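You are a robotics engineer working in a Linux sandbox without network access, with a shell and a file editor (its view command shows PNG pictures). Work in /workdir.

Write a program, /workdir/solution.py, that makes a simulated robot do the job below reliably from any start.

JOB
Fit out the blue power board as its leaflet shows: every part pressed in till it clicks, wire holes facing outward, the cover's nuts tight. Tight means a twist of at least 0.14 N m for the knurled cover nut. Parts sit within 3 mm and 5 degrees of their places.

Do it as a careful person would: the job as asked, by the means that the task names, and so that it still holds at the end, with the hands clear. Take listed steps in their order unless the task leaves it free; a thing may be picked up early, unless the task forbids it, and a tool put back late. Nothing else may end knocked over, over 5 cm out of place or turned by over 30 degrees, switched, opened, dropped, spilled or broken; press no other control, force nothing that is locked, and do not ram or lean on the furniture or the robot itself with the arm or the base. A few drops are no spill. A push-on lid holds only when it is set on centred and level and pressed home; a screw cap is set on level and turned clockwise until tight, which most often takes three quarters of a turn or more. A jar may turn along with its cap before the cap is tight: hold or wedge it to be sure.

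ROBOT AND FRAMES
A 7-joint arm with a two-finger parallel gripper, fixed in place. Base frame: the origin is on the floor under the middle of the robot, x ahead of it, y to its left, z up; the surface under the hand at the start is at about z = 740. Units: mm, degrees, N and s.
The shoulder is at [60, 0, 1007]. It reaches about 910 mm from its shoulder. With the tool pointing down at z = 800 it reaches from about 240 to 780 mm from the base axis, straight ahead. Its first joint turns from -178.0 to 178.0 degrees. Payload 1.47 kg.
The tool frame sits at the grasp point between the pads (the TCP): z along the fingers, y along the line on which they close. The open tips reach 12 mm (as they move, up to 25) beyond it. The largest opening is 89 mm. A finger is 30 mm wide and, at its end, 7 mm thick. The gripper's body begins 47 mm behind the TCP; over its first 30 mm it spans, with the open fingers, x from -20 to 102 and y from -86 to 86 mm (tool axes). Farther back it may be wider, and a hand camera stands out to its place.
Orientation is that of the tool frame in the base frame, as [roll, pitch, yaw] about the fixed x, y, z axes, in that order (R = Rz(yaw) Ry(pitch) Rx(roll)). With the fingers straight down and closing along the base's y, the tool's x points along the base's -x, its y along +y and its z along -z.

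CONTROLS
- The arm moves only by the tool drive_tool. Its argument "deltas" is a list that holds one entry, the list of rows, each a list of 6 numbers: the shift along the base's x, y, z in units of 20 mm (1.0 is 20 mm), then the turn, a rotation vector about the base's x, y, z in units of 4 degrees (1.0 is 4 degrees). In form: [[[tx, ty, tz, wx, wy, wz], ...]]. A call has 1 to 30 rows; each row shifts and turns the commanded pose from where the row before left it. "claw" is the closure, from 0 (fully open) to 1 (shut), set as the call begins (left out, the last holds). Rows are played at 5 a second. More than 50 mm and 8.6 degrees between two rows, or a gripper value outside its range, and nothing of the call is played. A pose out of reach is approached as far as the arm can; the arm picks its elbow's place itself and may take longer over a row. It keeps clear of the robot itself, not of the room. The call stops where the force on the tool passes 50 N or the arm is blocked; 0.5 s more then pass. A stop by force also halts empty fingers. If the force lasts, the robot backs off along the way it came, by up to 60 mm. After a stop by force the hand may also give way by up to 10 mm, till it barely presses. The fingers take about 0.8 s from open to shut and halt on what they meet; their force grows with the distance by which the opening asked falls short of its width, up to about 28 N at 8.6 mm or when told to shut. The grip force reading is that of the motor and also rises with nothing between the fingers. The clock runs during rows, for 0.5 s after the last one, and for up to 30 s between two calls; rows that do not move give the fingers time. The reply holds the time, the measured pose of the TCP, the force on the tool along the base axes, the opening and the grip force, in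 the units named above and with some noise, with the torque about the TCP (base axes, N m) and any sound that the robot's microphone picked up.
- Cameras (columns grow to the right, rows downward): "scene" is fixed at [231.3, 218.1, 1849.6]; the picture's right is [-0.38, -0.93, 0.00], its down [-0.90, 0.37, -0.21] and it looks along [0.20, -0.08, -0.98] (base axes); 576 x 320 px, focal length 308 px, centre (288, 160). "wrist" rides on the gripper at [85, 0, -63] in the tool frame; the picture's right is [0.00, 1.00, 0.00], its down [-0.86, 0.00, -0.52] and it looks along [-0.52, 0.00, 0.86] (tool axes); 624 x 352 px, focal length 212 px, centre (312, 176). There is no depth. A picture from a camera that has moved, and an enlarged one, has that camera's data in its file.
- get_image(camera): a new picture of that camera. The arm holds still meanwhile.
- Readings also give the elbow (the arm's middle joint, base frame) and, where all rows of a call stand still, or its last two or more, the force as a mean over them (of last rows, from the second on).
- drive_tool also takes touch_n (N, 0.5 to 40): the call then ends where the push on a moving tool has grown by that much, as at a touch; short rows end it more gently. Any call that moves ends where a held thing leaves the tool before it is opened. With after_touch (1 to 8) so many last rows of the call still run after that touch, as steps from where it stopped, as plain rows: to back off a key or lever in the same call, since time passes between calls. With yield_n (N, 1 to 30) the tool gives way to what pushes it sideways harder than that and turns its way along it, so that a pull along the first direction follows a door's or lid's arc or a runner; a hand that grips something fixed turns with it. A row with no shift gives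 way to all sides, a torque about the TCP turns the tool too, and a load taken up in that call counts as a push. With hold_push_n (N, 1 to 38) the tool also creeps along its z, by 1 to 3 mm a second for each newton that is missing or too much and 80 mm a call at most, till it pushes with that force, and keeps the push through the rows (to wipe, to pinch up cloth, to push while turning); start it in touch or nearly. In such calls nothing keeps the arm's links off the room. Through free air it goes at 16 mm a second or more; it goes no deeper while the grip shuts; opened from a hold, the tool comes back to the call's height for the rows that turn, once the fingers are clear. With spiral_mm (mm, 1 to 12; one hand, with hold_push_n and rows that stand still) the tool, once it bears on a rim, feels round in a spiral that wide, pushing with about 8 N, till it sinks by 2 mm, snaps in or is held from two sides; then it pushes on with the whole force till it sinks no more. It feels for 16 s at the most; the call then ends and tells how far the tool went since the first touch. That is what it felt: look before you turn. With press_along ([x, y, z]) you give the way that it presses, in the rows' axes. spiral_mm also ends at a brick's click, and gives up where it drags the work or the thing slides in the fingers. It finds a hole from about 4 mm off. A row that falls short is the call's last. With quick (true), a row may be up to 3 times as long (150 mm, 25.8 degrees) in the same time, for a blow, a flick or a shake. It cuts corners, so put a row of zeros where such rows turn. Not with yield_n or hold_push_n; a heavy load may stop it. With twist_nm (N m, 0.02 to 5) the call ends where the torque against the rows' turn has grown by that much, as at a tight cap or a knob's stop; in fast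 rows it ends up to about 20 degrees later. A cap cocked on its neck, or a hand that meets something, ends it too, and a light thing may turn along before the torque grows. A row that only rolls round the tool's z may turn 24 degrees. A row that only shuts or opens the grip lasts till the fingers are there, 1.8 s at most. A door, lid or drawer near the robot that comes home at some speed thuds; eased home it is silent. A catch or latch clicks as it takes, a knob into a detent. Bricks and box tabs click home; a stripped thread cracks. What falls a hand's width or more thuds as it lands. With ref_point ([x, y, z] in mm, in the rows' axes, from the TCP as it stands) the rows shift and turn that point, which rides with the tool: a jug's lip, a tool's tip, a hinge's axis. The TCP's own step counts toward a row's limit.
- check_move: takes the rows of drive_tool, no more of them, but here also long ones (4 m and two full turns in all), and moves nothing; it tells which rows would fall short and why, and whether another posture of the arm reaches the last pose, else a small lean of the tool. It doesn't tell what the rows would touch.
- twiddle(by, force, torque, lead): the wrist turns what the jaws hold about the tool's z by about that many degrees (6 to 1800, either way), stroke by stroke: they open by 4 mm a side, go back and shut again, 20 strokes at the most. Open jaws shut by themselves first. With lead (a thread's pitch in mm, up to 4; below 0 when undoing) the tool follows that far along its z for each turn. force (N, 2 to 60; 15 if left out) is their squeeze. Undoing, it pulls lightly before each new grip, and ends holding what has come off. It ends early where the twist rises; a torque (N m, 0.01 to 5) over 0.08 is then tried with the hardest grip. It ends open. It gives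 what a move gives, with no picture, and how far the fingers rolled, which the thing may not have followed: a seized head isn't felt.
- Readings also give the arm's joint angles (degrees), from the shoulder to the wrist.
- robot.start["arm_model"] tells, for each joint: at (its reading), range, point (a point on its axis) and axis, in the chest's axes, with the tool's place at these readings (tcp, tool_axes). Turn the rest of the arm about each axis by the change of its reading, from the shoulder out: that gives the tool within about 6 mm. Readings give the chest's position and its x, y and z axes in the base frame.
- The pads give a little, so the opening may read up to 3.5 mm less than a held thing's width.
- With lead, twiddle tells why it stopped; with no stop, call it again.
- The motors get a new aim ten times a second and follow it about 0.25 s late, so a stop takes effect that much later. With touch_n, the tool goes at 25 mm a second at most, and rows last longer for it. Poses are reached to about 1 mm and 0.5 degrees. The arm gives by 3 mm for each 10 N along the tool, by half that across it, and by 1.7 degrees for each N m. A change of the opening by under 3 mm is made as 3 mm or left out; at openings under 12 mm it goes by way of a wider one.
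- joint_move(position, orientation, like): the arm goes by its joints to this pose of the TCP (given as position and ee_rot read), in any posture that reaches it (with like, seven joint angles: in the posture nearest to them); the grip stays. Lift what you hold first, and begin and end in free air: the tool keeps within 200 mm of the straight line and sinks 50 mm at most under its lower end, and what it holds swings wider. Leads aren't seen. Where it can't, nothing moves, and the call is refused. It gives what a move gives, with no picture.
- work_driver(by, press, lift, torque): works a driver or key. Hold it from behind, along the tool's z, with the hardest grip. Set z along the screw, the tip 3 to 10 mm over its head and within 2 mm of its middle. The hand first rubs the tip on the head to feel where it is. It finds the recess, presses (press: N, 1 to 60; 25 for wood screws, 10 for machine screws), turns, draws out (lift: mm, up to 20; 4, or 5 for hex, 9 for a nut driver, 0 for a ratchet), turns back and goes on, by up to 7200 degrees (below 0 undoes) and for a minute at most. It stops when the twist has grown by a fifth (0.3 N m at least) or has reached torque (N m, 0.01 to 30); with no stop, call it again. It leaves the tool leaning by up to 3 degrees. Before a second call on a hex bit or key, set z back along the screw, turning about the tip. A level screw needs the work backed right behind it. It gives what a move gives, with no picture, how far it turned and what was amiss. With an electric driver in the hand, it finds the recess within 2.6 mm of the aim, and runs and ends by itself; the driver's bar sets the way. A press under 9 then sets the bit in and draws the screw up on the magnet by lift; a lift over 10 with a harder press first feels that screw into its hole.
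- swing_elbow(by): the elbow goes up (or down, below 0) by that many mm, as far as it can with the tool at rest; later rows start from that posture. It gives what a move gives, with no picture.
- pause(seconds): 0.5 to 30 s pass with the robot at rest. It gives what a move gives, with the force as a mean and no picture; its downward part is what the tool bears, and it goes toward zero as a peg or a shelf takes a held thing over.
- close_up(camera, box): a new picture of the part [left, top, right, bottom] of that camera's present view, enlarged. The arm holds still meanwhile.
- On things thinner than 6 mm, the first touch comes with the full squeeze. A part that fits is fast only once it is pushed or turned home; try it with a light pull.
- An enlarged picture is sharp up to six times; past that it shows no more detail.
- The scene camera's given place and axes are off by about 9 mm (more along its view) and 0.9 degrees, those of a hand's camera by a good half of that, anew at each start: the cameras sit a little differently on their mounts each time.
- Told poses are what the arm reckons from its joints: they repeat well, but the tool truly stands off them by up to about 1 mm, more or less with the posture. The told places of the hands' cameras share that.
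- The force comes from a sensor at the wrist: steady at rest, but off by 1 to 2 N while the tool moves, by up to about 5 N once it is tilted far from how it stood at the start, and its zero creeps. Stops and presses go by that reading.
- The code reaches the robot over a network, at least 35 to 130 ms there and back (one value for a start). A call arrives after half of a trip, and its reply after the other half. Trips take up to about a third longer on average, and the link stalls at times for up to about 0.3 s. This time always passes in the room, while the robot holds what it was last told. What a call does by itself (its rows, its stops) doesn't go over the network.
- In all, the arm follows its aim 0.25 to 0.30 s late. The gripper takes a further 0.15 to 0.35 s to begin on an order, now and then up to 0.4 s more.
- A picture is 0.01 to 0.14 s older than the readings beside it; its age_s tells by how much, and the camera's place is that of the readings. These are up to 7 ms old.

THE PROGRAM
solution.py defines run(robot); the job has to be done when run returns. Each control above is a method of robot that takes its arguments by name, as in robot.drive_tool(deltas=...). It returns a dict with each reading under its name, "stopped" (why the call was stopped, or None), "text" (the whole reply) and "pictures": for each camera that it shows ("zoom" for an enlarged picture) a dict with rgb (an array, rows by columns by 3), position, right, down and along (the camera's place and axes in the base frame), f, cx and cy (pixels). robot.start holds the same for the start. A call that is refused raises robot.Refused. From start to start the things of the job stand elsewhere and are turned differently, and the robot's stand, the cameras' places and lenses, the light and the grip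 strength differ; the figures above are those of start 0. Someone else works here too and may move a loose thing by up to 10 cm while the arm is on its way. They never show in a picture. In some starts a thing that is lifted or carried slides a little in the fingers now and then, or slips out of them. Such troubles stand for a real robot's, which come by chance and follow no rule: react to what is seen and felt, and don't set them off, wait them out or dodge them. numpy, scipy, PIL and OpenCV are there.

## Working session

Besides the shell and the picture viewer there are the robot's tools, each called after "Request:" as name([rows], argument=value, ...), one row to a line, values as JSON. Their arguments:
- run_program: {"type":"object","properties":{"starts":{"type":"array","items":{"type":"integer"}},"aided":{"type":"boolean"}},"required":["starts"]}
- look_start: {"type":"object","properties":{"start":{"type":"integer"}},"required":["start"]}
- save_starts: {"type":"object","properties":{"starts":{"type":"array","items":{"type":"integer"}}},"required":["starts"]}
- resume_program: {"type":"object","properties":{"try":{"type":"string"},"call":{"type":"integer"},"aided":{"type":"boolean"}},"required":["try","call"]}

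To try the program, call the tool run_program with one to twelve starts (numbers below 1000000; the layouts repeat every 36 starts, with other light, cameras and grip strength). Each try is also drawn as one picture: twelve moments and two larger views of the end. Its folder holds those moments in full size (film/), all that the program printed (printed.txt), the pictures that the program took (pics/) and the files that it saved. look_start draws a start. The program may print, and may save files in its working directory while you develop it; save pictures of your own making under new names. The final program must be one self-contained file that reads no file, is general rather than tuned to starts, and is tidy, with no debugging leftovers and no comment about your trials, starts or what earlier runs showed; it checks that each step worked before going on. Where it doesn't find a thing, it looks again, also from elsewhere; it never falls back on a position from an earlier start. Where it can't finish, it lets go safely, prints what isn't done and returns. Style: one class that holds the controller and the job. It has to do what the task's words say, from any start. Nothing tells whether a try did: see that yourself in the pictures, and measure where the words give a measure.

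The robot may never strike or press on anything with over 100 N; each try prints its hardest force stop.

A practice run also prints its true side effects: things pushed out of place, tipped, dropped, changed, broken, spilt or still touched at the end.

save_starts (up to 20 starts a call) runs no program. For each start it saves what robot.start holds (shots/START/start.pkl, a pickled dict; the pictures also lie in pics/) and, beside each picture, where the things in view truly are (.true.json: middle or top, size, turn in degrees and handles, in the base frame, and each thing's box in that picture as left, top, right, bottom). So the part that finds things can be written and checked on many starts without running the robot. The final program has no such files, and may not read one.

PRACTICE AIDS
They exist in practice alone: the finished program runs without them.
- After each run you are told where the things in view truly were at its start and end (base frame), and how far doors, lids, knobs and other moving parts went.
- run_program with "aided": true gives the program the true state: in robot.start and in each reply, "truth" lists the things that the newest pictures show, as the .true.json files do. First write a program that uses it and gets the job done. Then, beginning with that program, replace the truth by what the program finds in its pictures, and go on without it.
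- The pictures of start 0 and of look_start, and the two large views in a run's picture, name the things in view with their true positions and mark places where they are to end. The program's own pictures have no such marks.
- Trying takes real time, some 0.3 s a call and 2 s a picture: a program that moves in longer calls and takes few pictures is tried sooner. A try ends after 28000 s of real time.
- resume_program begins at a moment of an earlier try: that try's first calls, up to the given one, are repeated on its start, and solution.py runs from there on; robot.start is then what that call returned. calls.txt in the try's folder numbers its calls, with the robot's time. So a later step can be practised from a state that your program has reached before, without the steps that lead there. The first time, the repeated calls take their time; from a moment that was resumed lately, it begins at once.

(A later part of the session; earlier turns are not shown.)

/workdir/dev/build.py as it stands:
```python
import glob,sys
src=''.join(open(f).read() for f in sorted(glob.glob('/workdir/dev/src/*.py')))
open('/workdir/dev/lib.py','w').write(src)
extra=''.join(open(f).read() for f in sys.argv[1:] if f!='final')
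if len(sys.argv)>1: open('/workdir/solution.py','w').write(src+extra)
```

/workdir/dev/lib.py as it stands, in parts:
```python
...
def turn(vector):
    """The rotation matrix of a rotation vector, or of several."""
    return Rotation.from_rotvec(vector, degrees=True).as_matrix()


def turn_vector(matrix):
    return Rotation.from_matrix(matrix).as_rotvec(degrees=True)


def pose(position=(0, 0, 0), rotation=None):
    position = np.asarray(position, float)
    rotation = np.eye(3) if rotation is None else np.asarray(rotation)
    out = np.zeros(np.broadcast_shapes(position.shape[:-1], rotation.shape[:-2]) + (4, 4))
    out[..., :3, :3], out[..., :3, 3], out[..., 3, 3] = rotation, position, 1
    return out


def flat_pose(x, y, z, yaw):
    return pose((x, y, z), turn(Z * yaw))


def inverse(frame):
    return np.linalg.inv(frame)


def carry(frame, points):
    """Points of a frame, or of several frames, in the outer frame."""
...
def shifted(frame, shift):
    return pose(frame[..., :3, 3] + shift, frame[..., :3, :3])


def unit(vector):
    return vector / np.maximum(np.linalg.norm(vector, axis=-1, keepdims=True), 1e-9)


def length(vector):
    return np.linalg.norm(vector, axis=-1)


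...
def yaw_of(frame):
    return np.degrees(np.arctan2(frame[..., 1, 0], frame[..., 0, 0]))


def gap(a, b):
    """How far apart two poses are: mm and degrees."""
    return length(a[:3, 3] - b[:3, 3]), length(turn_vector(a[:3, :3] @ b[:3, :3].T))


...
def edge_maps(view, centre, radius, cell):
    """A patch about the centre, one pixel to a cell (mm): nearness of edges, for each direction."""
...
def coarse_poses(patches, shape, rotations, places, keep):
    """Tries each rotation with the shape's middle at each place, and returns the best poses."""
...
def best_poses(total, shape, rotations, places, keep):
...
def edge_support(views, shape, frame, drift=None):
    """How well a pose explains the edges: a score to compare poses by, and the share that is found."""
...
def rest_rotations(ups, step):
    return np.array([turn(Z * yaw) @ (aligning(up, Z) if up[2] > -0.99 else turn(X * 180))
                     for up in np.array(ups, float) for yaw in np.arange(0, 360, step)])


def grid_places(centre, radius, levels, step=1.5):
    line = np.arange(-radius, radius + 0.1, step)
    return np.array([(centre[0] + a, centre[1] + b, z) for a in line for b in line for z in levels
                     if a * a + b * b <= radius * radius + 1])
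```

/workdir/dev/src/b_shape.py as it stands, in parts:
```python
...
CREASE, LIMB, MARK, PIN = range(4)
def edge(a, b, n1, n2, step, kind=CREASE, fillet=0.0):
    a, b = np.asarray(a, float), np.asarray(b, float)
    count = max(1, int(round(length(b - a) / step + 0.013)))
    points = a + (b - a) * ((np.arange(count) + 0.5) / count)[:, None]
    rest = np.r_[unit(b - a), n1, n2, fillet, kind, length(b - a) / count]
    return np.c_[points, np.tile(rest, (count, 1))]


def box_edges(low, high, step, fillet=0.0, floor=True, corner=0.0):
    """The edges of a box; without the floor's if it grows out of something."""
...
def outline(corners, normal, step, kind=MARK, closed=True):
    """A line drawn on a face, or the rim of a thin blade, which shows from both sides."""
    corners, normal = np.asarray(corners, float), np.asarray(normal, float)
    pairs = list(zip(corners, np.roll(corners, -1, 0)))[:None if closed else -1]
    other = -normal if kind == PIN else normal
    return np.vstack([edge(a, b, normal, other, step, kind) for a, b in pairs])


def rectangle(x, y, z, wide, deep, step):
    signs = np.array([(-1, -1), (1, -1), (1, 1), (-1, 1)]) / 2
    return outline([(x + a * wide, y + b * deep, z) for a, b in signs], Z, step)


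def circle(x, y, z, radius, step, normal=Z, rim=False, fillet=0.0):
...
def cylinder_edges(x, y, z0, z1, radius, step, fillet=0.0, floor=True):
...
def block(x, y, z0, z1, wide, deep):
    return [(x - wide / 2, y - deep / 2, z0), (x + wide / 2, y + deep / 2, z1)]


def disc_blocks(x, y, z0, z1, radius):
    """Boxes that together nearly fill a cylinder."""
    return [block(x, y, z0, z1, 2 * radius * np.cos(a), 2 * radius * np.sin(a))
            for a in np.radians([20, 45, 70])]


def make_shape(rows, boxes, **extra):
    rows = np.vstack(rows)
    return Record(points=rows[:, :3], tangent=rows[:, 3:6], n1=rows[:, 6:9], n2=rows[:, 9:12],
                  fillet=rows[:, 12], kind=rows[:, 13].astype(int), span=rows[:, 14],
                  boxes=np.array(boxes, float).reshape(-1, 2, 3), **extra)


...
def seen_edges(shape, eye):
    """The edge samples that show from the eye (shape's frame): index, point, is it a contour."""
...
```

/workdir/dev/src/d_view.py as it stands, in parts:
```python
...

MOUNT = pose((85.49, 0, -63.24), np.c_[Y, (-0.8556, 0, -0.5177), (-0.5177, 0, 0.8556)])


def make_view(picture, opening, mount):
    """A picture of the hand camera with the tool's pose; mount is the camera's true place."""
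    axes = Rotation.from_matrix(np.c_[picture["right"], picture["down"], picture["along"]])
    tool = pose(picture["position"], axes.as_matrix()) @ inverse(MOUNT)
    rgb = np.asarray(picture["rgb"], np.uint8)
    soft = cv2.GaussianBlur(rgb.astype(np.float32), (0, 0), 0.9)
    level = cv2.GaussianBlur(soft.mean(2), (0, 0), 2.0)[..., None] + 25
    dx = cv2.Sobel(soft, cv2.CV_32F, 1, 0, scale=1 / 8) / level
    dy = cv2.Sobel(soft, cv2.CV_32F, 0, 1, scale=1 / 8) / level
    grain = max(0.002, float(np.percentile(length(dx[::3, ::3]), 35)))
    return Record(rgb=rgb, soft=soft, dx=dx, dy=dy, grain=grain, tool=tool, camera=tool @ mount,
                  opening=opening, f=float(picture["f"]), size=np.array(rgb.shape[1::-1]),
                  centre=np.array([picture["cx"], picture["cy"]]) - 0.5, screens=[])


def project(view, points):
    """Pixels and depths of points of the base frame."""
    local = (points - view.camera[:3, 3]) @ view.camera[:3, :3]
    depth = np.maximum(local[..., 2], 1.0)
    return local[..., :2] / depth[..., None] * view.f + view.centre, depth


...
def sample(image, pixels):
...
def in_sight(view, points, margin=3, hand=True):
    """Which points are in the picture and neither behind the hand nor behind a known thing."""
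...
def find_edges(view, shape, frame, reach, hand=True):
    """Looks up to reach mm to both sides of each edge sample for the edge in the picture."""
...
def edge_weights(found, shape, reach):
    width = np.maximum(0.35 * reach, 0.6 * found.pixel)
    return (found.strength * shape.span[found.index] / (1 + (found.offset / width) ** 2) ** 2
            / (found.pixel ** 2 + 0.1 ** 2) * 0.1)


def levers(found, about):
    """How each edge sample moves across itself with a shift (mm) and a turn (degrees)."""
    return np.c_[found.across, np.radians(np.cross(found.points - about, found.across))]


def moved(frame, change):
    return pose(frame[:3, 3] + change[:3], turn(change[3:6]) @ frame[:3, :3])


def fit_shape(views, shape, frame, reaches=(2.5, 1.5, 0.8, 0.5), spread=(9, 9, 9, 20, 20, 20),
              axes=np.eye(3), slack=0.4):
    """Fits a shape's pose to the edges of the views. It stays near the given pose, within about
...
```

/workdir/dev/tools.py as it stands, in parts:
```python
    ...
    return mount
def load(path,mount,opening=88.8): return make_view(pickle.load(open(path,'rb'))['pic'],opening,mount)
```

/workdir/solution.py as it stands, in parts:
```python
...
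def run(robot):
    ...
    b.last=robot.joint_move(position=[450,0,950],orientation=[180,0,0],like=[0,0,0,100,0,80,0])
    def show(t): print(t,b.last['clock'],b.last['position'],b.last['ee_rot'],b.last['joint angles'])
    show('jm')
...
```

View /workdir/pics/a.png

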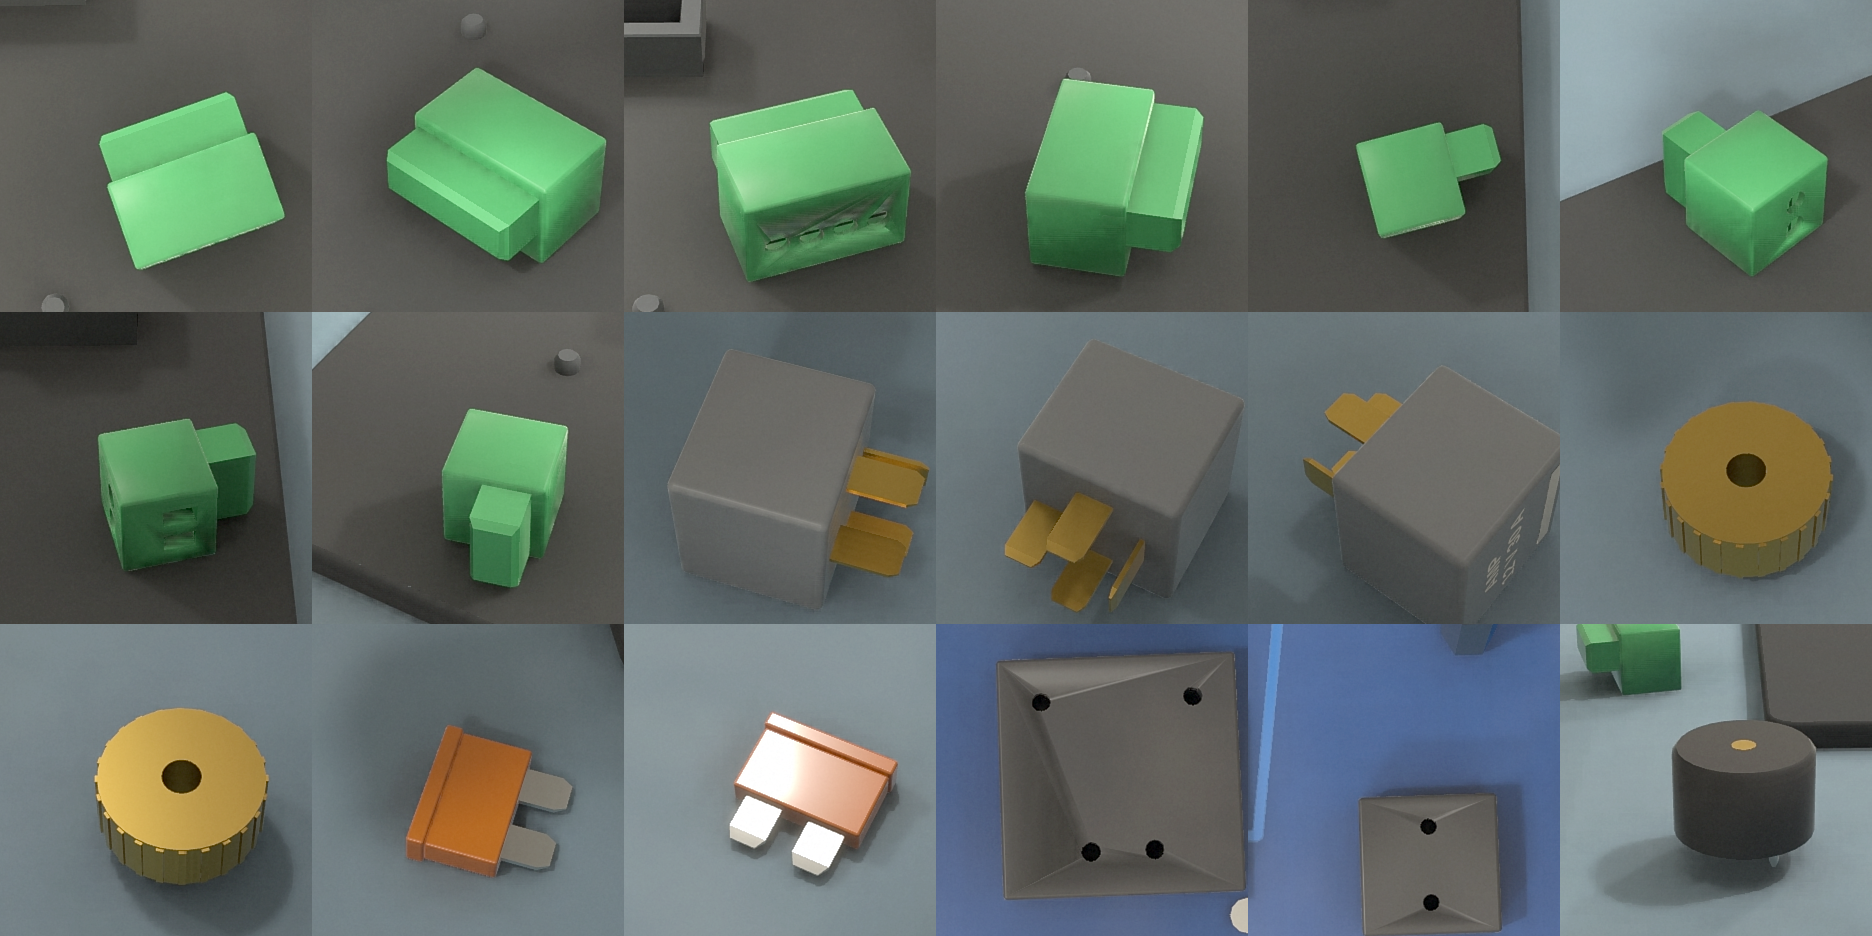

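```bash
cd /workdir && python3 - <<'E'
s=open('dev/src/b_shape.py').read()
open('dev/src/b_shape.py','w').write(s.rstrip()+'\n\n\n')
E
cat > dev/src/c_models.py <<'E'
# ---------------------------------------------------------------- the kit
# The board's frame lies on the table under its middle, with x along the rows as the leaflet shows
# them and y toward the relays. A part's frame is in the middle of its body's underside, and has
# the board's axes once the part is fitted.

TABLE = 740.0
FUSE_SEATS = [(-86 + 24 * k, 0, 16.0) for k in range(6)]
RELAY_SEATS = [(-98 + 46 * k, 47, 20.2) for k in range(4)]
BUZZER_SEAT, MODULE_SEAT = (100, -8, 15.6), (94, 42, 16.3)
TERMINAL_SEATS = {6: (-90, -48, 15.2), 2: (-45, -48, 15.2), 4: (-2, -48, 15.2), 3: (42, -48, 15.2),
                  5: (90, -48, 15.2)}
STUDS, STUD_TOP, SHOULDER = (-113, 61), 49.5, 34.0
POCKETS = {3: (-52, -35), 2: (0, -35), 4: (52, -35), 6: (-42, 12), 5: (42, 12)}
TRAY_TOP, POCKET_TOP = 6.0, 14.8


def solid_shape(solids, rows, step, extra=(), **more):
    """A shape of boxes, each with the options of its edges, and of further edges and boxes."""
    edges = [box_edges(*box, step, **options) for box, options in solids]
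    return make_shape(edges + rows, [box for box, _ in solids] + list(extra), **more)


def board_shape():
    solids = [(block(0, 0, 0, 5, 256, 146), dict(corner=7, fillet=0.5)),
              (block(0, 0, 5, 6.6, 246, 136), dict(corner=2, floor=False))]
    sockets = [(seat, 30) for seat in RELAY_SEATS] + [(seat, 21) for seat in FUSE_SEATS]
    for (x, y, z), wide in sockets + [(MODULE_SEAT, 38), (BUZZER_SEAT, 21.7)]:
        solids.append((block(x, y, 6.6, z, wide, wide), dict(fillet=0.3)))
    rows = [rectangle(x, y + side, z, 1.7, 6.0, 3) for x, y, z in FUSE_SEATS for side in (-4.6, 4.6)]
    for poles, (x, y, z) in TERMINAL_SEATS.items():
        solids.append((block(x, y, 6.6, z, 5.08 * poles + 7.3, 12.4), {}))
        rows.append(rectangle(x, y, z, 5.08 * poles + 3.5, 8.6, 3))
    rows += [cylinder_edges(x, 0, SHOULDER, STUD_TOP, 2.5, 3, 0.8, False) for x in STUDS]
    rows += [circle(x, y, 8.2, 2.9, 2) for x in (-117, 117) for y in (-62, 62)]
    posts = [box for x in STUDS for box in disc_blocks(x, 0, 6.6, SHOULDER, 4.7) + disc_blocks(x, 0, 7, STUD_TOP, 2.5)]
    return solid_shape(solids, rows, 3, posts, size=(256, 146))


def tray_shape(size, nests):
    solids = [(block(0, 0, 0, TRAY_TOP, *size), dict(corner=7, fillet=0.5))]
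    solids += [(block(x, y, TRAY_TOP, z, wide + 7.2, deep + 7.2), dict(floor=False)) for x, y, z, wide, deep in nests]
    return solid_shape(solids, [rectangle(*nest, 3) for nest in nests], 3, size=size, nests=nests)


def part_shape(solids, rows, step, extra=(), body=None):
    shape = solid_shape(solids, rows, step, extra)
    shape.body = np.array(body or solids[0][0], float)
    pick = np.array([(i, j, k) for i in (0, 1) for j in (0, 1) for k in (0, 1)])
    shape.corners = np.vstack([box[pick, range(3)] for box in shape.boxes])
    shape.middle = (shape.corners.min(0) + shape.corners.max(0)) / 2
    shape.core = shape.body[0] + (shape.body[1] - shape.body[0]) * (0.18 + 0.64 * pick)
    shape.radius = length(shape.corners - shape.middle).max()
    shape.pins = -shape.corners[:, 2].min()
    return shape


def blade(x, y, along, wide, long, tip, taper):
    bends = [(-wide, 0), (-wide, taper - long), (-tip, -long), (tip, -long), (wide, taper - long), (wide, 0)]
    return outline([(x, y, 0) + along * a / 2 + Z * z for a, z in bends], np.cross(along, Z), 1.5, PIN, False)


def fuse_shape():
    solids = [(block(0, 0, 0, 10, 4.3, 18.5), dict(fillet=0.3)), (block(0, 0, 10, 12.3, 5.6, 19.1), dict(fillet=0.3))]
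    blades = [blade(0, y, Y, 5.1, 6.6, 3.2, 1.6) for y in (-4.7, 4.7)]
    return part_shape(solids, blades, 1.5, [block(0, 0, -6.6, 0, 0.45, 14.5)], block(0, 0, 0, 12.3, 5, 19))


def relay_shape():
    spots = [(-8.5, 0, Y), (8.5, 0, Y), (0, 8, X), (0, -8, Y)]
    rows = [rectangle(0, -10.15, 25, 22, 3.2, 1.5)] + [blade(x, y, way, 6.5, 11, 4.5, 1.3) for x, y, way in spots]
    return part_shape([(block(0, 0, 0, 25, 28, 28), dict(fillet=1.1))], rows, 2, [block(0, -1.4, -11, -10.6, 18, 20)])


def terminal_shape(poles):
    long = 3.8 + 5.08 * poles
    solids = [(block(0, 0, 0, 14, long, 15), dict(fillet=0.7)), (block(0, 2, -6.6, 0, long - 1.8, 7.1), {})]
    tip = outline([(a * (long / 2 - 1.9), 2 + b * 2.55, -7.9) for a, b in ((-1, -1), (1, -1), (1, 1), (-1, 1))], -Z, 1.5)
    return part_shape(solids, [tip], 1.5, [block(0, 2, -7.9, -6.6, long - 3.8, 5.1)])


def module_shape():
    fins = [(block(4.69 * k, 3.55, 10.2, 22.15, 1.5, 32.7), dict(floor=False)) for k in range(-4, 5)]
    pins = [cylinder_edges(x, y, -5.9, 0, 1, 1.5) for x, y in ((-12, 12), (-12, -12), (12, 5), (12, -5))]
    return part_shape([(block(0, 0, 0, 10.2, 40, 40), dict(fillet=0.85))] + fins, pins, 2.5,
                      [block(0, 0, -5.9, -5.5, 26, 26)], block(0, 0, 0, 22.15, 40, 40))


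def buzzer_shape():
    rows = [cylinder_edges(0, 0, 0, 15, 11.9, 2, 0.9), circle(0, 0, 15, 2, 1.5)]
    rows += [cylinder_edges(x, 0, -6, 0, 0.8, 1.5) for x in (-6, 6)]
    return part_shape([], rows, 2, disc_blocks(0, 0, 0, 15, 11.9) + [block(0, 0, -6, -5.6, 13.6, 1.6)],
                      block(0, 0, 0, 15, 19, 19))


def nut_shape():
    rows = [cylinder_edges(0, 0, 0, 11, 11.06, 2), circle(0, 0, 11, 2.5, 1.5), circle(0, 0, 0, 2.5, 1.5, -Z)]
    return part_shape([], rows, 2, disc_blocks(0, 0, 0, 11, 11.06), block(0, 0, 0, 11, 18, 18))


def cover_shape():
    rim = outline([(-97, -17, 15), (97, -17, 15), (97, 17, 15), (-97, 17, 15)], Z, 3, PIN)
    holes = [circle(x, 0, 15, 3, 1) for x in (-87, 87)]
    shape = part_shape([], [rim] + holes, 3, [block(0, 0, 0, 15, 194, 34)], block(0, 0, 0, 15, 194, 34))
    shape.kind[:] = MARK
    return shape


BOARD = board_shape()
SMALL_TRAY = tray_shape((170, 216), [(-60 + 24 * k, -82, 13.6, 1.7, 15.8) for k in range(6)]
                        + [(x, y, POCKET_TOP, 2.7 + 5.08 * poles, 7.8) for poles, (x, y) in POCKETS.items()])
RELAY_TRAY = tray_shape((152, 200), [(x, y, 18, 22.6, 24.5) for x in (-38, 38) for y in (-70, -5)]
                        + [(-38, 62.5, 13.5, 28, 28), (38, 62.5, 13.5, 15.8, 3.6)])
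FUSE, RELAY, MODULE, BUZZER, NUT, COVER = (fuse_shape(), relay_shape(), module_shape(), buzzer_shape(), nut_shape(),
                                           cover_shape())
TERMINALS = {poles: terminal_shape(poles) for poles in TERMINAL_SEATS}


# ---------------------------------------------------------------- the hand, in the tool's frame

def tip_of(opening):
    """How far the fingertips reach beyond the TCP; they move on an arc."""
    return np.sqrt(55 ** 2 - (opening / 2 - 9) ** 2) - 29.9


@lru_cache(maxsize=256)
def hand_boxes(opening):
    half, tip = opening / 2, tip_of(opening)
    side = [(15.7, half, half + 7, tip - 40, tip), (10.5, half + 7, half + 13, tip - 40, tip - 10.5),
            (18, half + 2, half + 20, tip - 55, tip - 38), (18, min(half, 14), half + 36, -77, tip - 54)]
    boxes = [[(-x, min(s * a, s * b), z0), (x, max(s * a, s * b), z1)] for x, a, b, z0, z1 in side for s in (-1, 1)]
    return np.array(boxes + [[(-20, -52, -77), (20, 52, -50)]])


@lru_cache(maxsize=256)
def hand_points(opening):
    """Points all over the hand, the camera and the flange."""
    rear = [[(45, -24, -105), (104, 24, -48)], [(-38, -52, -150), (38, 52, -77)], [(-42, -42, -250), (42, 42, -150)]]
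    return np.vstack([box_points(box, 2.4 if k < 4 else 5 if k < 8 else 10)
                      for k, box in enumerate(list(hand_boxes(opening)) + rear)])


def box_points(box, step):
    """Points on the faces of a box."""
    low, high = np.asarray(box, float)
    lines = [np.linspace(a, b, max(2, int(np.ceil((b - a) / step)) + 1)) for a, b in zip(low, high)]
    points = np.stack(np.meshgrid(*lines), -1).reshape(-1, 3)
    return points[((points == low) | (points == high)).any(1)]


def finger_shape(opening):
    """Those edges of the fingers that stand out against what lies behind them."""
    half, tip, rows = opening / 2, tip_of(opening), []
    for s in (-1, 1):
        rows += [edge((-14.6, s * half, tip - 32), (-14.6, s * half, tip - 5), -X, -s * Y, 1.5),
                 edge((-11, s * half, tip - 0.6), (11, s * half, tip - 0.6), Z, -s * Y, 1.5),
                 edge((15.7, s * (half + 6.9), tip - 9), (15.7, s * (half + 6.9), tip - 4), X, s * Y, 1),
                 edge((14.7, s * (half + 2.5), tip - 0.4), (14.7, s * (half + 5.5), tip - 0.4), X, Z, 1)]
    return make_shape(rows, [])


E
python3 - <<'E'
import re
s=open('/workdir/dev/src/d_view.py').read()
a=s.index('MOUNT = pose'); b=s.index('    rgb = np.asarray')
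s=s[:a]+'''def camera_pose(picture):
    axes = Rotation.from_matrix(np.c_[picture["right"], picture["down"], picture["along"]])
    return pose(picture["position"], axes.as_matrix())


def make_view(picture, opening, told, mount):
    """A picture of the hand camera; told and mount are its told and its true place on the tool."""
    tool = camera_pose(picture) @ inverse(told)
'''+s[b:]
s=s.rstrip()+'''


def fit_mount(views, mount):
    """The camera's true place on the tool, from pictures of the fingers at different openings."""
    shapes = [finger_shape(view.opening) for view in views]
    tries = np.mgrid[-10:10.1, -10:10.1, -22:22.1:2].reshape(3, -1).T @ mount[:3, :3].T
    score = 0
    for view, shape in zip(views, shapes):
        view.camera = view.tool @ mount
        power = np.minimum(np.hypot(length(view.dx), length(view.dy)), 0.08)
        dark = cv2.erode(view.soft.max(2), np.ones((5, 5), np.uint8)) < 90
        pixels = project(view, carry(view.tool, shape.points - tries[:, None]))[0]
        score = score + sample(cv2.GaussianBlur(power * dark, (0, 0), 2.0), pixels).mean(1)
    mount = shifted(mount, tries[np.argmax(score)])
    for reach in (2.0, 1.5, 1.0, 0.7, 0.5, 0.4, 0.3):
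        matrix, vector, strength = np.diag([0.1] * 3 + [1.0] * 3), np.zeros(6), []
        for view, shape in zip(views, shapes):
            view.camera = view.tool @ mount
            found = find_edges(view, shape, view.tool, reach, hand=False)
            rows = -levers(found, view.camera[:3, 3]) @ np.kron(np.eye(2), view.tool[:3, :3])
            weighted = rows.T * edge_weights(found, shape, reach)
            matrix, vector = matrix + weighted @ rows, vector + weighted @ found.offset
            strength += list(found.strength * (np.abs(found.offset) < 0.15))
        mount = moved(mount, np.linalg.solve(matrix, vector))
    return mount, np.mean(strength)


'''
open('/workdir/dev/src/d_view.py','w').write(s)
t=open('/workdir/dev/tools.py').read()
t=t.replace("def load(path,mount,opening=88.8): return make_view(pickle.load(open(path,'rb'))['pic'],opening,mount)","MOUNT = pose((85.49, 0, -63.24), np.c_[Y, (-0.8556, 0, -0.5177), (-0.5177, 0, 0.8556)])\ndef load(path,mount,opening=88.8): return make_view(pickle.load(open(path,'rb'))['pic'],opening,MOUNT,mount)")
open('/workdir/dev/tools.py','w').write(t)
E
cat > dev/src/f_arm.py <<'E'
# ---------------------------------------------------------------- the arm's kinematics

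DOWN = np.diag([1.0, -1.0, -1.0])


def hand_down(yaw):
    """The fingers straight down, with the camera toward that bearing."""
    return turn(Z * yaw) @ DOWN


def bearing_of(point):
    return np.degrees(np.arctan2(point[..., 1], point[..., 0]))


def wrapped(angle):
    return (angle + 180) % 360 - 180


def arm_record(start):
    model = start["arm_model"]
    chest = pose(start["chest position"], np.array(start["chest axes"], float).T)
    return Record(at=np.array(model["at"]), limits=np.array(model["range"]), points=carry(chest, model["point"]),
                  axes=unit(np.array(model["axis"]) @ chest[:3, :3].T),
                  tool=chest @ pose(model["tcp"], Rotation.from_matrix(np.array(model["tool_axes"]).T).as_matrix()))


def forward(arm, joints):
    """For rows of joint angles: the tool's poses, and each joint's point and axis."""
    frame, points, axes = np.tile(np.eye(4), (len(joints), 1, 1)), [], []
    for k in range(7):
        points.append(carry(frame, arm.points[k]))
        axes.append(frame[:, :3, :3] @ arm.axes[k])
        rotation = turn((joints[:, k, None] - arm.at[k]) * arm.axes[k])
        frame = frame @ pose(arm.points[k] - rotation @ arm.points[k], rotation)
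    return frame @ arm.tool, np.stack(points, 1), np.stack(axes, 1)


def postures(arm, tools):
    """Joint angles with the elbow up for these tool poses, and which of them the arm takes with ease."""
    wrist = tools[:, :3, 3] - 247 * tools[:, :3, 2]
    bearing = bearing_of(wrist)
    local = np.swapaxes(turn(Z * bearing[:, None]), 1, 2) @ tools[:, :3, :3]
    joints = np.tile([0.0, 0, 0, 125, 0, 55, 0], (len(tools), 1))
    joints[:, 0] = bearing
    joints[:, 6] = -np.degrees(np.arctan2(local[:, 1, 0] + local[:, 0, 1], local[:, 0, 0] - local[:, 1, 1]))
    freedom = np.array([1, 1, 0.02, 1, 0.6, 1, 1])
    for step in range(30):
        frame, points, axes = forward(arm, joints)
        twist = np.radians(turn_vector(tools[:, :3, :3] @ np.swapaxes(frame[:, :3, :3], 1, 2)))
        error = np.c_[tools[:, :3, 3] - frame[:, :3, 3], 200 * twist]
        if step == 29 or length(error).max() < 0.2:
            break
        rows = np.concatenate([np.cross(axes, frame[:, None, :3, 3] - points), 200 * axes], 2) * freedom[:, None]
        square = np.swapaxes(rows, 1, 2) @ rows + np.eye(6) * 150
        change = np.degrees(rows @ np.linalg.solve(square, error[..., None]))[..., 0] * freedom
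        joints += change * np.minimum(1, 25 / (np.abs(change).max(1, keepdims=True) + 1e-9))
        joints[:, 3] = np.maximum(joints[:, 3], 30)
    joints[:, 6] = wrapped(joints[:, 6])
    room = np.minimum(joints - arm.limits[:, 0], arm.limits[:, 1] - joints).min(1)
    return joints, (length(error) < 1.5) & (room > 5) & (np.abs(joints[:, 4]) < 110)


E
cat > dev/src/m_control.py <<'E'
class Trouble(Exception):
    """A step didn't work out; it may be tried again."""


class BoardFitter:
    """The controller and the job."""

    def __init__(self, robot):
        self.robot = robot
        self.arm = arm_record(robot.start)
        self.note(robot.start)
        self.lens = robot.start["pictures"]["wrist"]
        self.told = inverse(self.tool) @ camera_pose(self.lens)
        self.mount = self.told

    # ------------------------------------------------------------ moving

    def note(self, reply):
        self.reply = reply
        self.tool = pose(reply["position"], Rotation.from_euler("xyz", reply["ee_rot"], degrees=True).as_matrix())
        self.joints = np.array(reply["joint angles"], float)
        self.opening = float(reply["grip_width"])
        self.force = np.array(reply.get("mean force", reply["wrist_force"]), float)
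        return reply

    def play(self, rows, **options):
        """Plays rows given in mm and degrees."""
        rows = np.array(rows, float).reshape(-1, 6) / (20, 20, 20, 4, 4, 4)
        return self.note(self.robot.drive_tool(deltas=[rows.tolist()], **options))

    def line(self, target, pace=30.0, rest=0, **options):
        """Goes straight to a pose, by pace mm a row at most; tells whether it got through."""
        way = np.r_[target[:3, 3] - self.tool[:3, 3], turn_vector(target[:3, :3] @ self.tool[:3, :3].T)]
        count = int(max(1, np.ceil(length(way[:3]) / pace), np.ceil(length(way[3:]) / 7)))
        rows = [way / count] * count + [np.zeros(6)] * rest
        for first in range(0, len(rows), 30):
            if self.play(rows[first:first + 30], **options)["stopped"]:
                return False
        return True

    def shift(self, way, pace=30.0, **options):
        return self.line(shifted(self.tool, way), pace, **options)

    def settle(self, target, within=0.35, tries=4):
        """Makes up for what the arm falls short of a pose close by."""
        for _ in range(tries):
            off, turned = gap(self.tool, target)
            if off < within and turned < 0.5:
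                break
            self.line(target, 10)

    def grip(self, opening, rows=5):
        self.play(np.zeros((rows, 6)), claw=float(np.clip(1 - opening / 88.8, 0, 1)))

    def swing(self, target, joints):
        angles = Rotation.from_matrix(target[:3, :3]).as_euler("xyz", degrees=True)
        return self.note(self.robot.joint_move(position=target[:3, 3].tolist(), orientation=angles.tolist(),
                                               like=joints.tolist()))

    # ------------------------------------------------------------ seeing

    def picture(self, point=None, zoom=1.0):
        """A view of the hand camera, enlarged about a point."""
        if zoom <= 1:
            picture = self.robot.get_image(camera="wrist")["pictures"]["wrist"]
        else:
            size = np.array(self.lens["rgb"].shape[1::-1])
            local = carry(inverse(self.tool @ self.mount), point)
            middle = local[:2] / local[2] * self.lens["f"] + (self.lens["cx"], self.lens["cy"])
            span = np.round(size / zoom)
            corner = np.clip(np.round(middle - span / 2), 0, size - span)
            box = [int(value) for value in (*corner, *(corner + span))]
            picture = self.robot.close_up(camera="wrist", box=box)["pictures"]["zoom"]
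        return make_view(picture, self.opening, self.told, self.mount)

E
cat > dev/exp_base.py <<'E'
import pickle,time
np.set_printoptions(suppress=True,precision=2,linewidth=170)
def draw(view,shape,frame,img=None,color=(255,0,255),gain=1.6):
    if img is None: img=(255*(view.rgb/255.)**(1/gain)).astype(np.uint8)
    idx,p,c=seen_edges(shape,carry(inverse(frame),view.camera[:3,3])); P=carry(frame,p); g=in_sight(view,P)
    T=shape.tangent[idx]@frame[:3,:3].T*shape.span[idx,None]*.22
    for a,b in zip(project(view,(P-T)[g])[0],project(view,(P+T)[g])[0]):
        cv2.line(img,tuple((a*16).astype(int).tolist()),tuple((b*16).astype(int).tolist()),color,1,cv2.LINE_AA,4)
    return img
class Exp(BoardFitter):
    n=0
    def go(s,T,z=900):
        if s.tool[2,3]<z-1: s.shift(Z*(z-s.tool[2,3]))
        H=T.copy(); H[2,3]=max(z,T[2,3]); q,ok=postures(s.arm,H[None])
        if not ok[0]: print('ik?',q)
        try: s.swing(H,q[0])
        except s.robot.Refused as e: print('refused',e,q); raise
        if T[2,3]<z: s.line(T)
    def say(s,t):
        r=s.reply; snd=[l for l in r['text'].split('\n') if not l.split(':')[0] in('clock','position','ee_rot','wrist_force','ft_torque','grip_width','gripper_force','joint angles','elbow','chest position','chest axes','mean force') and 'joints allow' not in l]
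        print(t,r['clock'],s.tool[:3,3],'F',s.force,'w',s.opening,r['gripper_force'],'|',r['stopped'],[l[:230] for l in snd if not l.startswith('truth')],flush=True)
    def save(s,name,v,*draws):
        img=None
        for sh,f in draws: img=draw(v,sh,f,img)
        if img is None: img=v.rgb
        s.n+=1; cv2.imwrite(f'x{s.n:02d}_{name}.png',img[...,::-1])
        pickle.dump(dict(rgb=v.rgb,tool=v.tool,camera=v.camera,f=v.f,centre=v.centre,opening=v.opening),open(f'x{s.n:02d}_{name}.pkl','wb'))
    def calib(s):
        s.go(pose((520,0,900),DOWN)); V=[]
        for w in(88.8,50,16):
            s.grip(w,7); V.append(s.picture(carry(s.tool,Z*10),2.2 if w>60 else 3.5)); print('told',(inverse(s.tool)@V[-1].tool)[:3,3],s.opening)
        s.mount,q=fit_mount(V,s.told); print('mount',s.mount[:3,3],turn_vector(s.mount[:3,:3]@s.told[:3,:3].T),q,'told',s.told[:3,3])
        for v in V: s.save('fing',v,(finger_shape(v.opening),v.tool))
        s.grip(88.8)
    def look(s,P,az,el,d,zoom):
        R=turn(Z*az)@turn(Y*(el-31.2))@DOWN; c=np.array(P,float)-R@s.mount[:3,2]*d
        T=pose(c-R@s.mount[:3,3],R); s.go(T,min(T[2,3],900)); v=s.picture(P,zoom); print('   told',(inverse(s.tool)@v.tool)[:3,3],s.joints); return v
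    def find(s,shape,c,ups=(X,-X,Y,-Y,Z,-Z),az=None,rots=None):
        c=np.array(c,float); b=bearing_of(c) if az is None else az
        V=[s.look(c,b+a,e,d,5) for a,e,d in((-70,40,190),(0,10,200),(70,40,190))]
        R=rest_rotations(ups,8) if rots is None else rots; pl=grid_places(c,3,[c[2]]); pat=[]
        for v in V:
            maps,cut,mid,zoom,half=edge_maps(v,c,45,.75); pat.append((v,np.array(maps+[0*maps[0]]).ravel(),mid,zoom,half))
        tot,low=coarse_poses(pat,shape,R,pl,0); out=[]
        for sc,f in best_poses(tot,shape,R,pl,12):
            f,dr=fit_shape(V,shape,f); out.append((edge_support(V,shape,f,dr),f,dr))
        out.sort(key=lambda a:-a[0][0]); _,f,dr=out[0]
        print('find',np.round([o[0] for o in out[:3]],2).tolist(),carry(f,shape.middle),'low',carry(f,shape.corners)[:,2].min(),'up',f[2,:3],'yaw',yaw_of(f),dr.T)
        s.save('find',V[0],(shape,shifted(f,dr[0]))); return f
    def find_board(s,guess):
        V=[s.look(guess[:3,3],a,e,240,1.9) for a,e in((-80,30),(0,10),(80,30))]
        f,dr=fit_shape(V,BOARD,guess,reaches=(4,3,2,1.5,1,.7,.5),spread=(9,9,9,1,1,9)); print('board',f[:3,3],yaw_of(f),f[2,:3],dr.T,edge_support(V,BOARD,f,dr))
        s.save('board',V[1],(BOARD,shifted(f,dr[1]))); s.board=f; return f
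    def probe(s,name,x,y,z,R=DOWN):
        t=tip_of(s.opening); s.go(pose((x,y,z+t+6),R),z+t+50)
        s.shift(-Z*10,1.5,touch_n=2.5); a=s.tool[2,3]-t,s.force[2]; s.play(np.zeros((3,6))); b=s.tool[2,3]-t,s.force[2]
        s.shift(-Z*1.5,1,rest=3); c=s.tool[2,3]-t,s.force[2]; s.shift(Z*8,rest=3)
        print('probe',name,z,np.round([a,b,c],2).tolist(),s.force)
E
cat > dev/exp1.py <<'E'
def run(robot):
    s=Exp(robot); s.calib(); B=s.find_board(flat_pose(545,53,740,-89))
    s.grip(0,8); s.say('shut')
    for x,y in((380,0),(420,250),(690,-10)): s.probe('table',x,y,740)
    for n,p in(('relay',RELAY_SEATS[1]),('fuse',FUSE_SEATS[2]),('mod',MODULE_SEAT),('buz',BUZZER_SEAT),('head',TERMINAL_SEATS[4]),('stud',(61,0,49.5))):
        s.probe(n,*carry(B,p))
    s.probe('tray',660,-260,746); s.probe('pocket',595,-248,754.8); s.probe('nut',438,59,751)
    s.grip(88.8)
    s.find(NUT,(438,59,746),[Z]); s.find(RELAY,(345,166,754)); s.find(FUSE,(452,-309,742)); s.find(MODULE,(367,362,754),[Z])
E
python3 dev/build.py dev/exp_base.py dev/exp1.py && python3 - <<'E'
import sys; sys.path.insert(0,'/workdir/dev')
from tools import *
s=pickle.load(open('/workdir/shots/0/start.pkl','rb')); arm=arm_record(s)
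print(forward(arm,np.array([[0.2,-14.3,-0.2,134.7,-0.1,59.3,0.1]]))[0])
T=np.array([pose((450,0,950),DOWN),pose((450,200,770),hand_down(150)),pose((480,0,770),turn(Y*-60)@DOWN),pose((480,0,790),turn(Y*30)@DOWN),pose((480,0,770),hand_down(90)@turn(Y*60)),pose((760,0,765),DOWN),pose((790,0,765),DOWN),pose((850,0,765),turn(Y*-25)@DOWN)])
t=time.time(); print(*postures(arm,T),time.time()-t,sep='\n')
d='/workdir/runs/005_start0/'
V=[load(f'{d}fing{n}_zoom.pkl',MOUNT,w) for n,w in[('0',88.8),('0.5',44.8),('0.8',17.6)]]
t=time.time(); m,q=fit_mount(V,MOUNT); print(m[:3,3],turn_vector(m[:3,:3]@MOUNT[:3,:3].T),q,time.time()-t)
E
```

```text
[[[  1.    -0.     0.01 450.35]
  [ -0.    -1.    -0.    -0.12]
  [  0.01   0.    -1.   951.16]
  [  0.     0.     0.     1.  ]]]
[[  -0.01  -14.06   -0.    134.61    0.     59.46    0.  ]
 [  27.13   14.93    0.    135.56   -0.     29.51 -122.85]
 [  -0.01   46.83    0.    159.31    0.02  -86.14   -0.  ]
 [  -0.02   28.76   -0.    108.12    0.     73.13    0.  ]
 [ -24.85   33.07    0.01  120.2    55.04   73.56 -154.8 ]
 [  -0.02   62.15    0.     54.74   -0.     63.12    0.  ]
 [  -0.02   79.21    0.     30.     -0.     77.43    0.  ]
 [  -0.02   65.52   -0.     57.93   -0.01   31.55    0.01]]
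[ True  True  True  True  True  True False  True]
0.01007223129272461
[ 90.11   3.81 -75.79] [-0.48 -0.39  0.52] 0.7830292312263238 0.27640438079833984
```

Request:
run_program(starts=[0])

```text
start 0: the program ran to its end; ended at 174 s after 130 calls; force stops 0; side effects: none; picture: runs/007_start0/film.png
truly, at the start (base frame, mm): blue power board middle [545.0, 53.0, 765.0], turned -89.0 degrees; clear fuse cover middle [665.0, 76.0, 747.0], turned -89.0 degrees; black relay middle [540.0, 404.0, 754.0], turned -136.0 degrees; grey relay middle [345.0, 166.0, 754.0], turned -28.0 degrees; yellow relay middle [668.0, 371.0, 754.0], turned 118.0 degrees; teal relay middle [620.0, 232.0, 761.0], turned 169.0 degrees; purple blade fuse middle [356.0, -325.0, 742.0], turned 132.0 degrees; orange blade fuse middle [452.0, -309.0, 742.0], turned -26.0 degrees; brown blade fuse middle [744.0, -298.0, 742.0], turned -75.0 degrees; red blade fuse middle [595.0, -173.0, 756.0], turned -12.0 degrees; blue blade fuse middle [673.0, -306.0, 742.0], turned 130.0 degrees; yellow blade fuse middle [469.0, -217.0, 749.0], turned -178.0 degrees; finned converter module middle [367.0, 362.0, 754.0], turned -167.0 degrees; round alarm buzzer middle [697.0, -76.0, 751.0], turned -34.0 degrees; six pole terminal middle [798.0, -312.0, 747.0], turned -86.0 degrees; two pole terminal middle [645.0, -138.0, 753.0], turned 113.0 degrees
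truly, at the end (base frame, mm): blue power board middle [545.0, 53.0, 765.0], turned -89.0 degrees; clear fuse cover middle [666.0, 76.0, 747.0], turned -89.0 degrees; black relay middle [540.0, 404.0, 754.0], turned -136.0 degrees; grey relay middle [345.0, 166.0, 754.0], turned -28.0 degrees; yellow relay middle [668.0, 371.0, 754.0], turned 118.0 degrees; teal relay middle [620.0, 232.0, 761.0], turned 169.0 degrees; finned converter module middle [367.0, 362.0, 754.0], turned -167.0 degrees; round alarm buzzer middle [697.0, -76.0, 751.0], turned -34.0 degrees; six pole terminal middle [798.0, -312.0, 747.0], turned -86.0 degrees; four pole terminal middle [636.0, -242.0, 753.0], turned 112.0 degrees; three pole terminal middle [722.0, -164.0, 747.0], turned -77.0 degrees; five pole terminal middle [380.0, -76.0, 747.0], turned -160.0 degrees; knurled cover nut middle [438.0, 59.0, 746.0], turned -15.0 degrees; knurled cover nut middle [421.0, -211.0, 746.0], turned 134.0 degrees; relay holder middle [573.0, 273.0, 749.0], turned -90.0 degrees
, [762.94, 3.48]] [-0.06  0.1   0.04]
probe fuse 757.0671616796095 [[758.54, 0.5], [758.54, 0.41], [758.54, 2.5]] [-0.1   0.    0.23]
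probe mod 757.1620040082588 [[758.94, 0.8], [758.94, 0.75], [758.94, 2.88]] [-0.02 -0.01  0.31]
probe buz 756.3918349567837 [[758.04, 0.4], [758.04, 0.21], [758.04, 4.2]] [-0.04  0.28 -0.08]
probe head 756.141521867637 [[757.64, 0.5], [757.74, 0.36], [757.64, 2.77]] [ 0.04  0.18 -0.02]
probe stud 790.3762858817291 [[790.14, 0.1], [790.14, 0.27], [790.14, 2.36]] [-0.23  0.11  0.19]
probe tray 746 [[746.24, 0.7], [746.24, 0.45], [746.24, 3.44]] [0.03 0.03 0.16]
probe pocket 754.8 [[755.44, 0.5], [755.44, 0.37], [755.44, 3.85]] [0.02 0.21 0.24]
probe nut 751 [[753.04, 0.5], [753.04, 0.46], [753.04, 2.91]] [0.28 0.1  0.05]
   told [-0.92 -0.21  0.04] [  0.2   1.6   2.5 139.8  11.5  43.   56.5]
   told [-0.48 -0.8  -0.11] [  7.4 -16.5   2.4 167.3  -2.2   8.    4.3]
   told [-0.54 -1.39  0.04] [ 16.9   0.6  -1.3 140.8 -11.4  43.3 -53.5]
find [[12.14, 0.4], [11.84, 0.4], [11.7, 0.4]] [436.61  58.23 747.11] low 741.5237705343272 up [-0.01  0.    1.  ] yaw -32.79824506517338 [[ 0.26  0.16 -0.42]
 [-0.05  0.12 -0.07]
 [-0.13 -0.02  0.16]]
   told [-0.79 -0.12 -0.14] [ 21.2  -9.4   1.7 150.4  12.2  43.1  58.1]
ik? [[ 31.04 -32.51   0.01 176.56  -7.35  14.96  12.12]]
   told [-0.4  -0.73 -0.17] [ 30.5 -32.7   1.4 176.5  -5.8  15.2  11.3]
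   told [ 0.38 -0.6  -0.14] [ 38.5  -9.4  -0.7 150.1 -10.8  44.5 -49.9]
find [[90.61, 0.64], [62.26, 0.54], [50.82, 0.49]] [344.97 166.34 753.84] low 739.5710192484543 up [1.   0.01 0.01] yaw -75.20617233821216 [[ 0.08 -0.05 -0.04]
 [ 0.25 -0.03 -0.22]
 [-0.01 -0.01  0.02]]
   told [-0.59 -0.1   0.  ] [-42.3  21.4  -0.9 113.1  10.5  50.2  54.4]
   told [-0.75 -0.53 -0.32] [-39.    5.    1.6 144.6   5.9   9.1  -9. ]
   told [ 0.01 -1.19  0.02] [-34.5  19.    1.9 116.9 -12.1  47.8 -59.9]
find [[47.08, 0.7], [34.08, 0.57], [0.4, 0.3]] [ 450.65 -308.19  742.47] low 739.8595309636195 up [-1.   -0.01  0.04] yaw 138.71599580178398 [[-0.62  0.49  0.13]
 [ 0.22 -0.06 -0.17]
 [ 0.09 -0.08 -0.01]]
   told [-0.92 -0.45  0.01] [ 43.2  15.1   1.1 120.1  10.8  48.5  62.3]
   told [-0.38 -0.86 -0.06] [ 43.8  -0.7   6.1 148.6 -10.7  11.2  15.2]
   told [ 0.35 -0.72 -0.37] [ 53.   15.1   2.3 119.9 -10.7  49.9 -52.1]
find [[263.27, 0.64], [168.0, 0.51], [33.37, 0.34]] [366.08 362.96 754.67] low 740.2032056727845 up [-0.01  0.02  1.  ] yaw -166.69611249794406 [[ 0.01  0.44 -0.45]
 [ 0.34 -0.24 -0.1 ]
 [-0.48  0.19  0.29]]
```

```bash
cd /workdir && head -22 runs/007_start0/printed.txt; python3 - <<'E'
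import json,glob
for f in sorted(glob.glob('/workdir/runs/007_start0/pics/*.json'))[:3]: print(f,open(f).read()[:600])
E
```

```text
told [-0.83 -0.75 -0.01] 88.8
told [-0.53 -0.46  0.02] 50.0
told [-0.53 -0.46  0.03] 16.0
mount [ 90.26   3.71 -75.73] [-0.5  -0.51  0.55] 0.9721040736471696 told [ 85.7   0.3 -63.1]
   told [-1.02 -0.05 -0.52] [  1.   11.6   1.9 119.6  -2.   48.6  84.3]
   told [-0.45 -0.29 -0.14] [ -0.1  -1.3   7.  143.7  -8.7  16.6  14.6]
   told [ 0.21 -0.89  0.15] [ 10.5  11.2  -0.9 120.2   2.1  48.3 -72. ]
board [544.18  52.86 740.99] -88.80645019563964 [-0.  0.  1.] [[ 0.43 -0.05 -0.38]
 [ 0.88 -0.21 -0.68]
 [ 0.18 -0.26  0.08]] (np.float64(1668.0925294879082), np.float64(0.744572108719936))
shut 24.9 [546.4  86.4 869. ] F [-0.16  0.36 -0.21] w 0.0 22.9 | None []
probe table 740 [[740.14, 1.3], [740.14, 0.42], [740.14, 3.05]] [-0.37 -0.01  0.02]
probe table 740 [[740.34, 0.6], [740.34, 0.32], [740.24, 4.84]] [-0.07  0.01  0.27]
probe table 740 [[755.24, 1.6], [755.34, 2.32], [755.24, 4.5]] [ 0.13  0.18 -0.02]
probe relay 761.3492227812673 [[762.94, -0.3], [762.94, -0.26], [762.94, 3.48]] [-0.06  0.1   0.04]
probe fuse 757.0671616796095 [[758.54, 0.5], [758.54, 0.41], [758.54, 2.5]] [-0.1   0.    0.23]
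probe mod 757.1620040082588 [[758.94, 0.8], [758.94, 0.75], [758.94, 2.88]] [-0.02 -0.01  0.31]
probe buz 756.3918349567837 [[758.04, 0.4], [758.04, 0.21], [758.04, 4.2]] [-0.04  0.28 -0.08]
probe head 756.141521867637 [[757.64, 0.5], [757.74, 0.36], [757.64, 2.77]] [ 0.04  0.18 -0.02]
probe stud 790.3762858817291 [[790.14, 0.1], [790.14, 0.27], [790.14, 2.36]] [-0.23  0.11  0.19]
probe tray 746 [[746.24, 0.7], [746.24, 0.45], [746.24, 3.44]] [0.03 0.03 0.16]
probe pocket 754.8 [[755.44, 0.5], [755.44, 0.37], [755.44, 3.85]] [0.02 0.21 0.24]
/workdir/runs/007_start0/pics/000_scene.json {"position": [231.3, 218.1, 1849.6], "right": [-0.3791, -0.9254, 0.0], "down": [-0.9046, 0.3706, -0.2109], "along": [0.1951, -0.0799, -0.9775], "f": 307.9, "cx": 288.0, "cy": 160.0, "age_s": 0.106}
/workdir/runs/007_start0/pics/000_wrist.json {"position": [400.7, -220.1, 1058.4], "right": [-0.0014, 1.0, -0.0], "down": [0.8558, 0.0012, 0.5174], "along": [0.5174, 0.0006, -0.8558], "f": 212.1, "cx": 312.0, "cy": 176.0, "age_s": 0.084}
/workdir/runs/007_start0/pics/004_zoom.json {"position": [604.9, 0.5, 963.4], "right": [0.0007, -1.0, 0.0033], "down": [-0.8539, 0.0012, 0.5205], "along": [-0.5205, -0.0032, -0.8539], "f": 466.1, "cx": 314.2, "cy": 22.2, "age_s": 0.114}
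```

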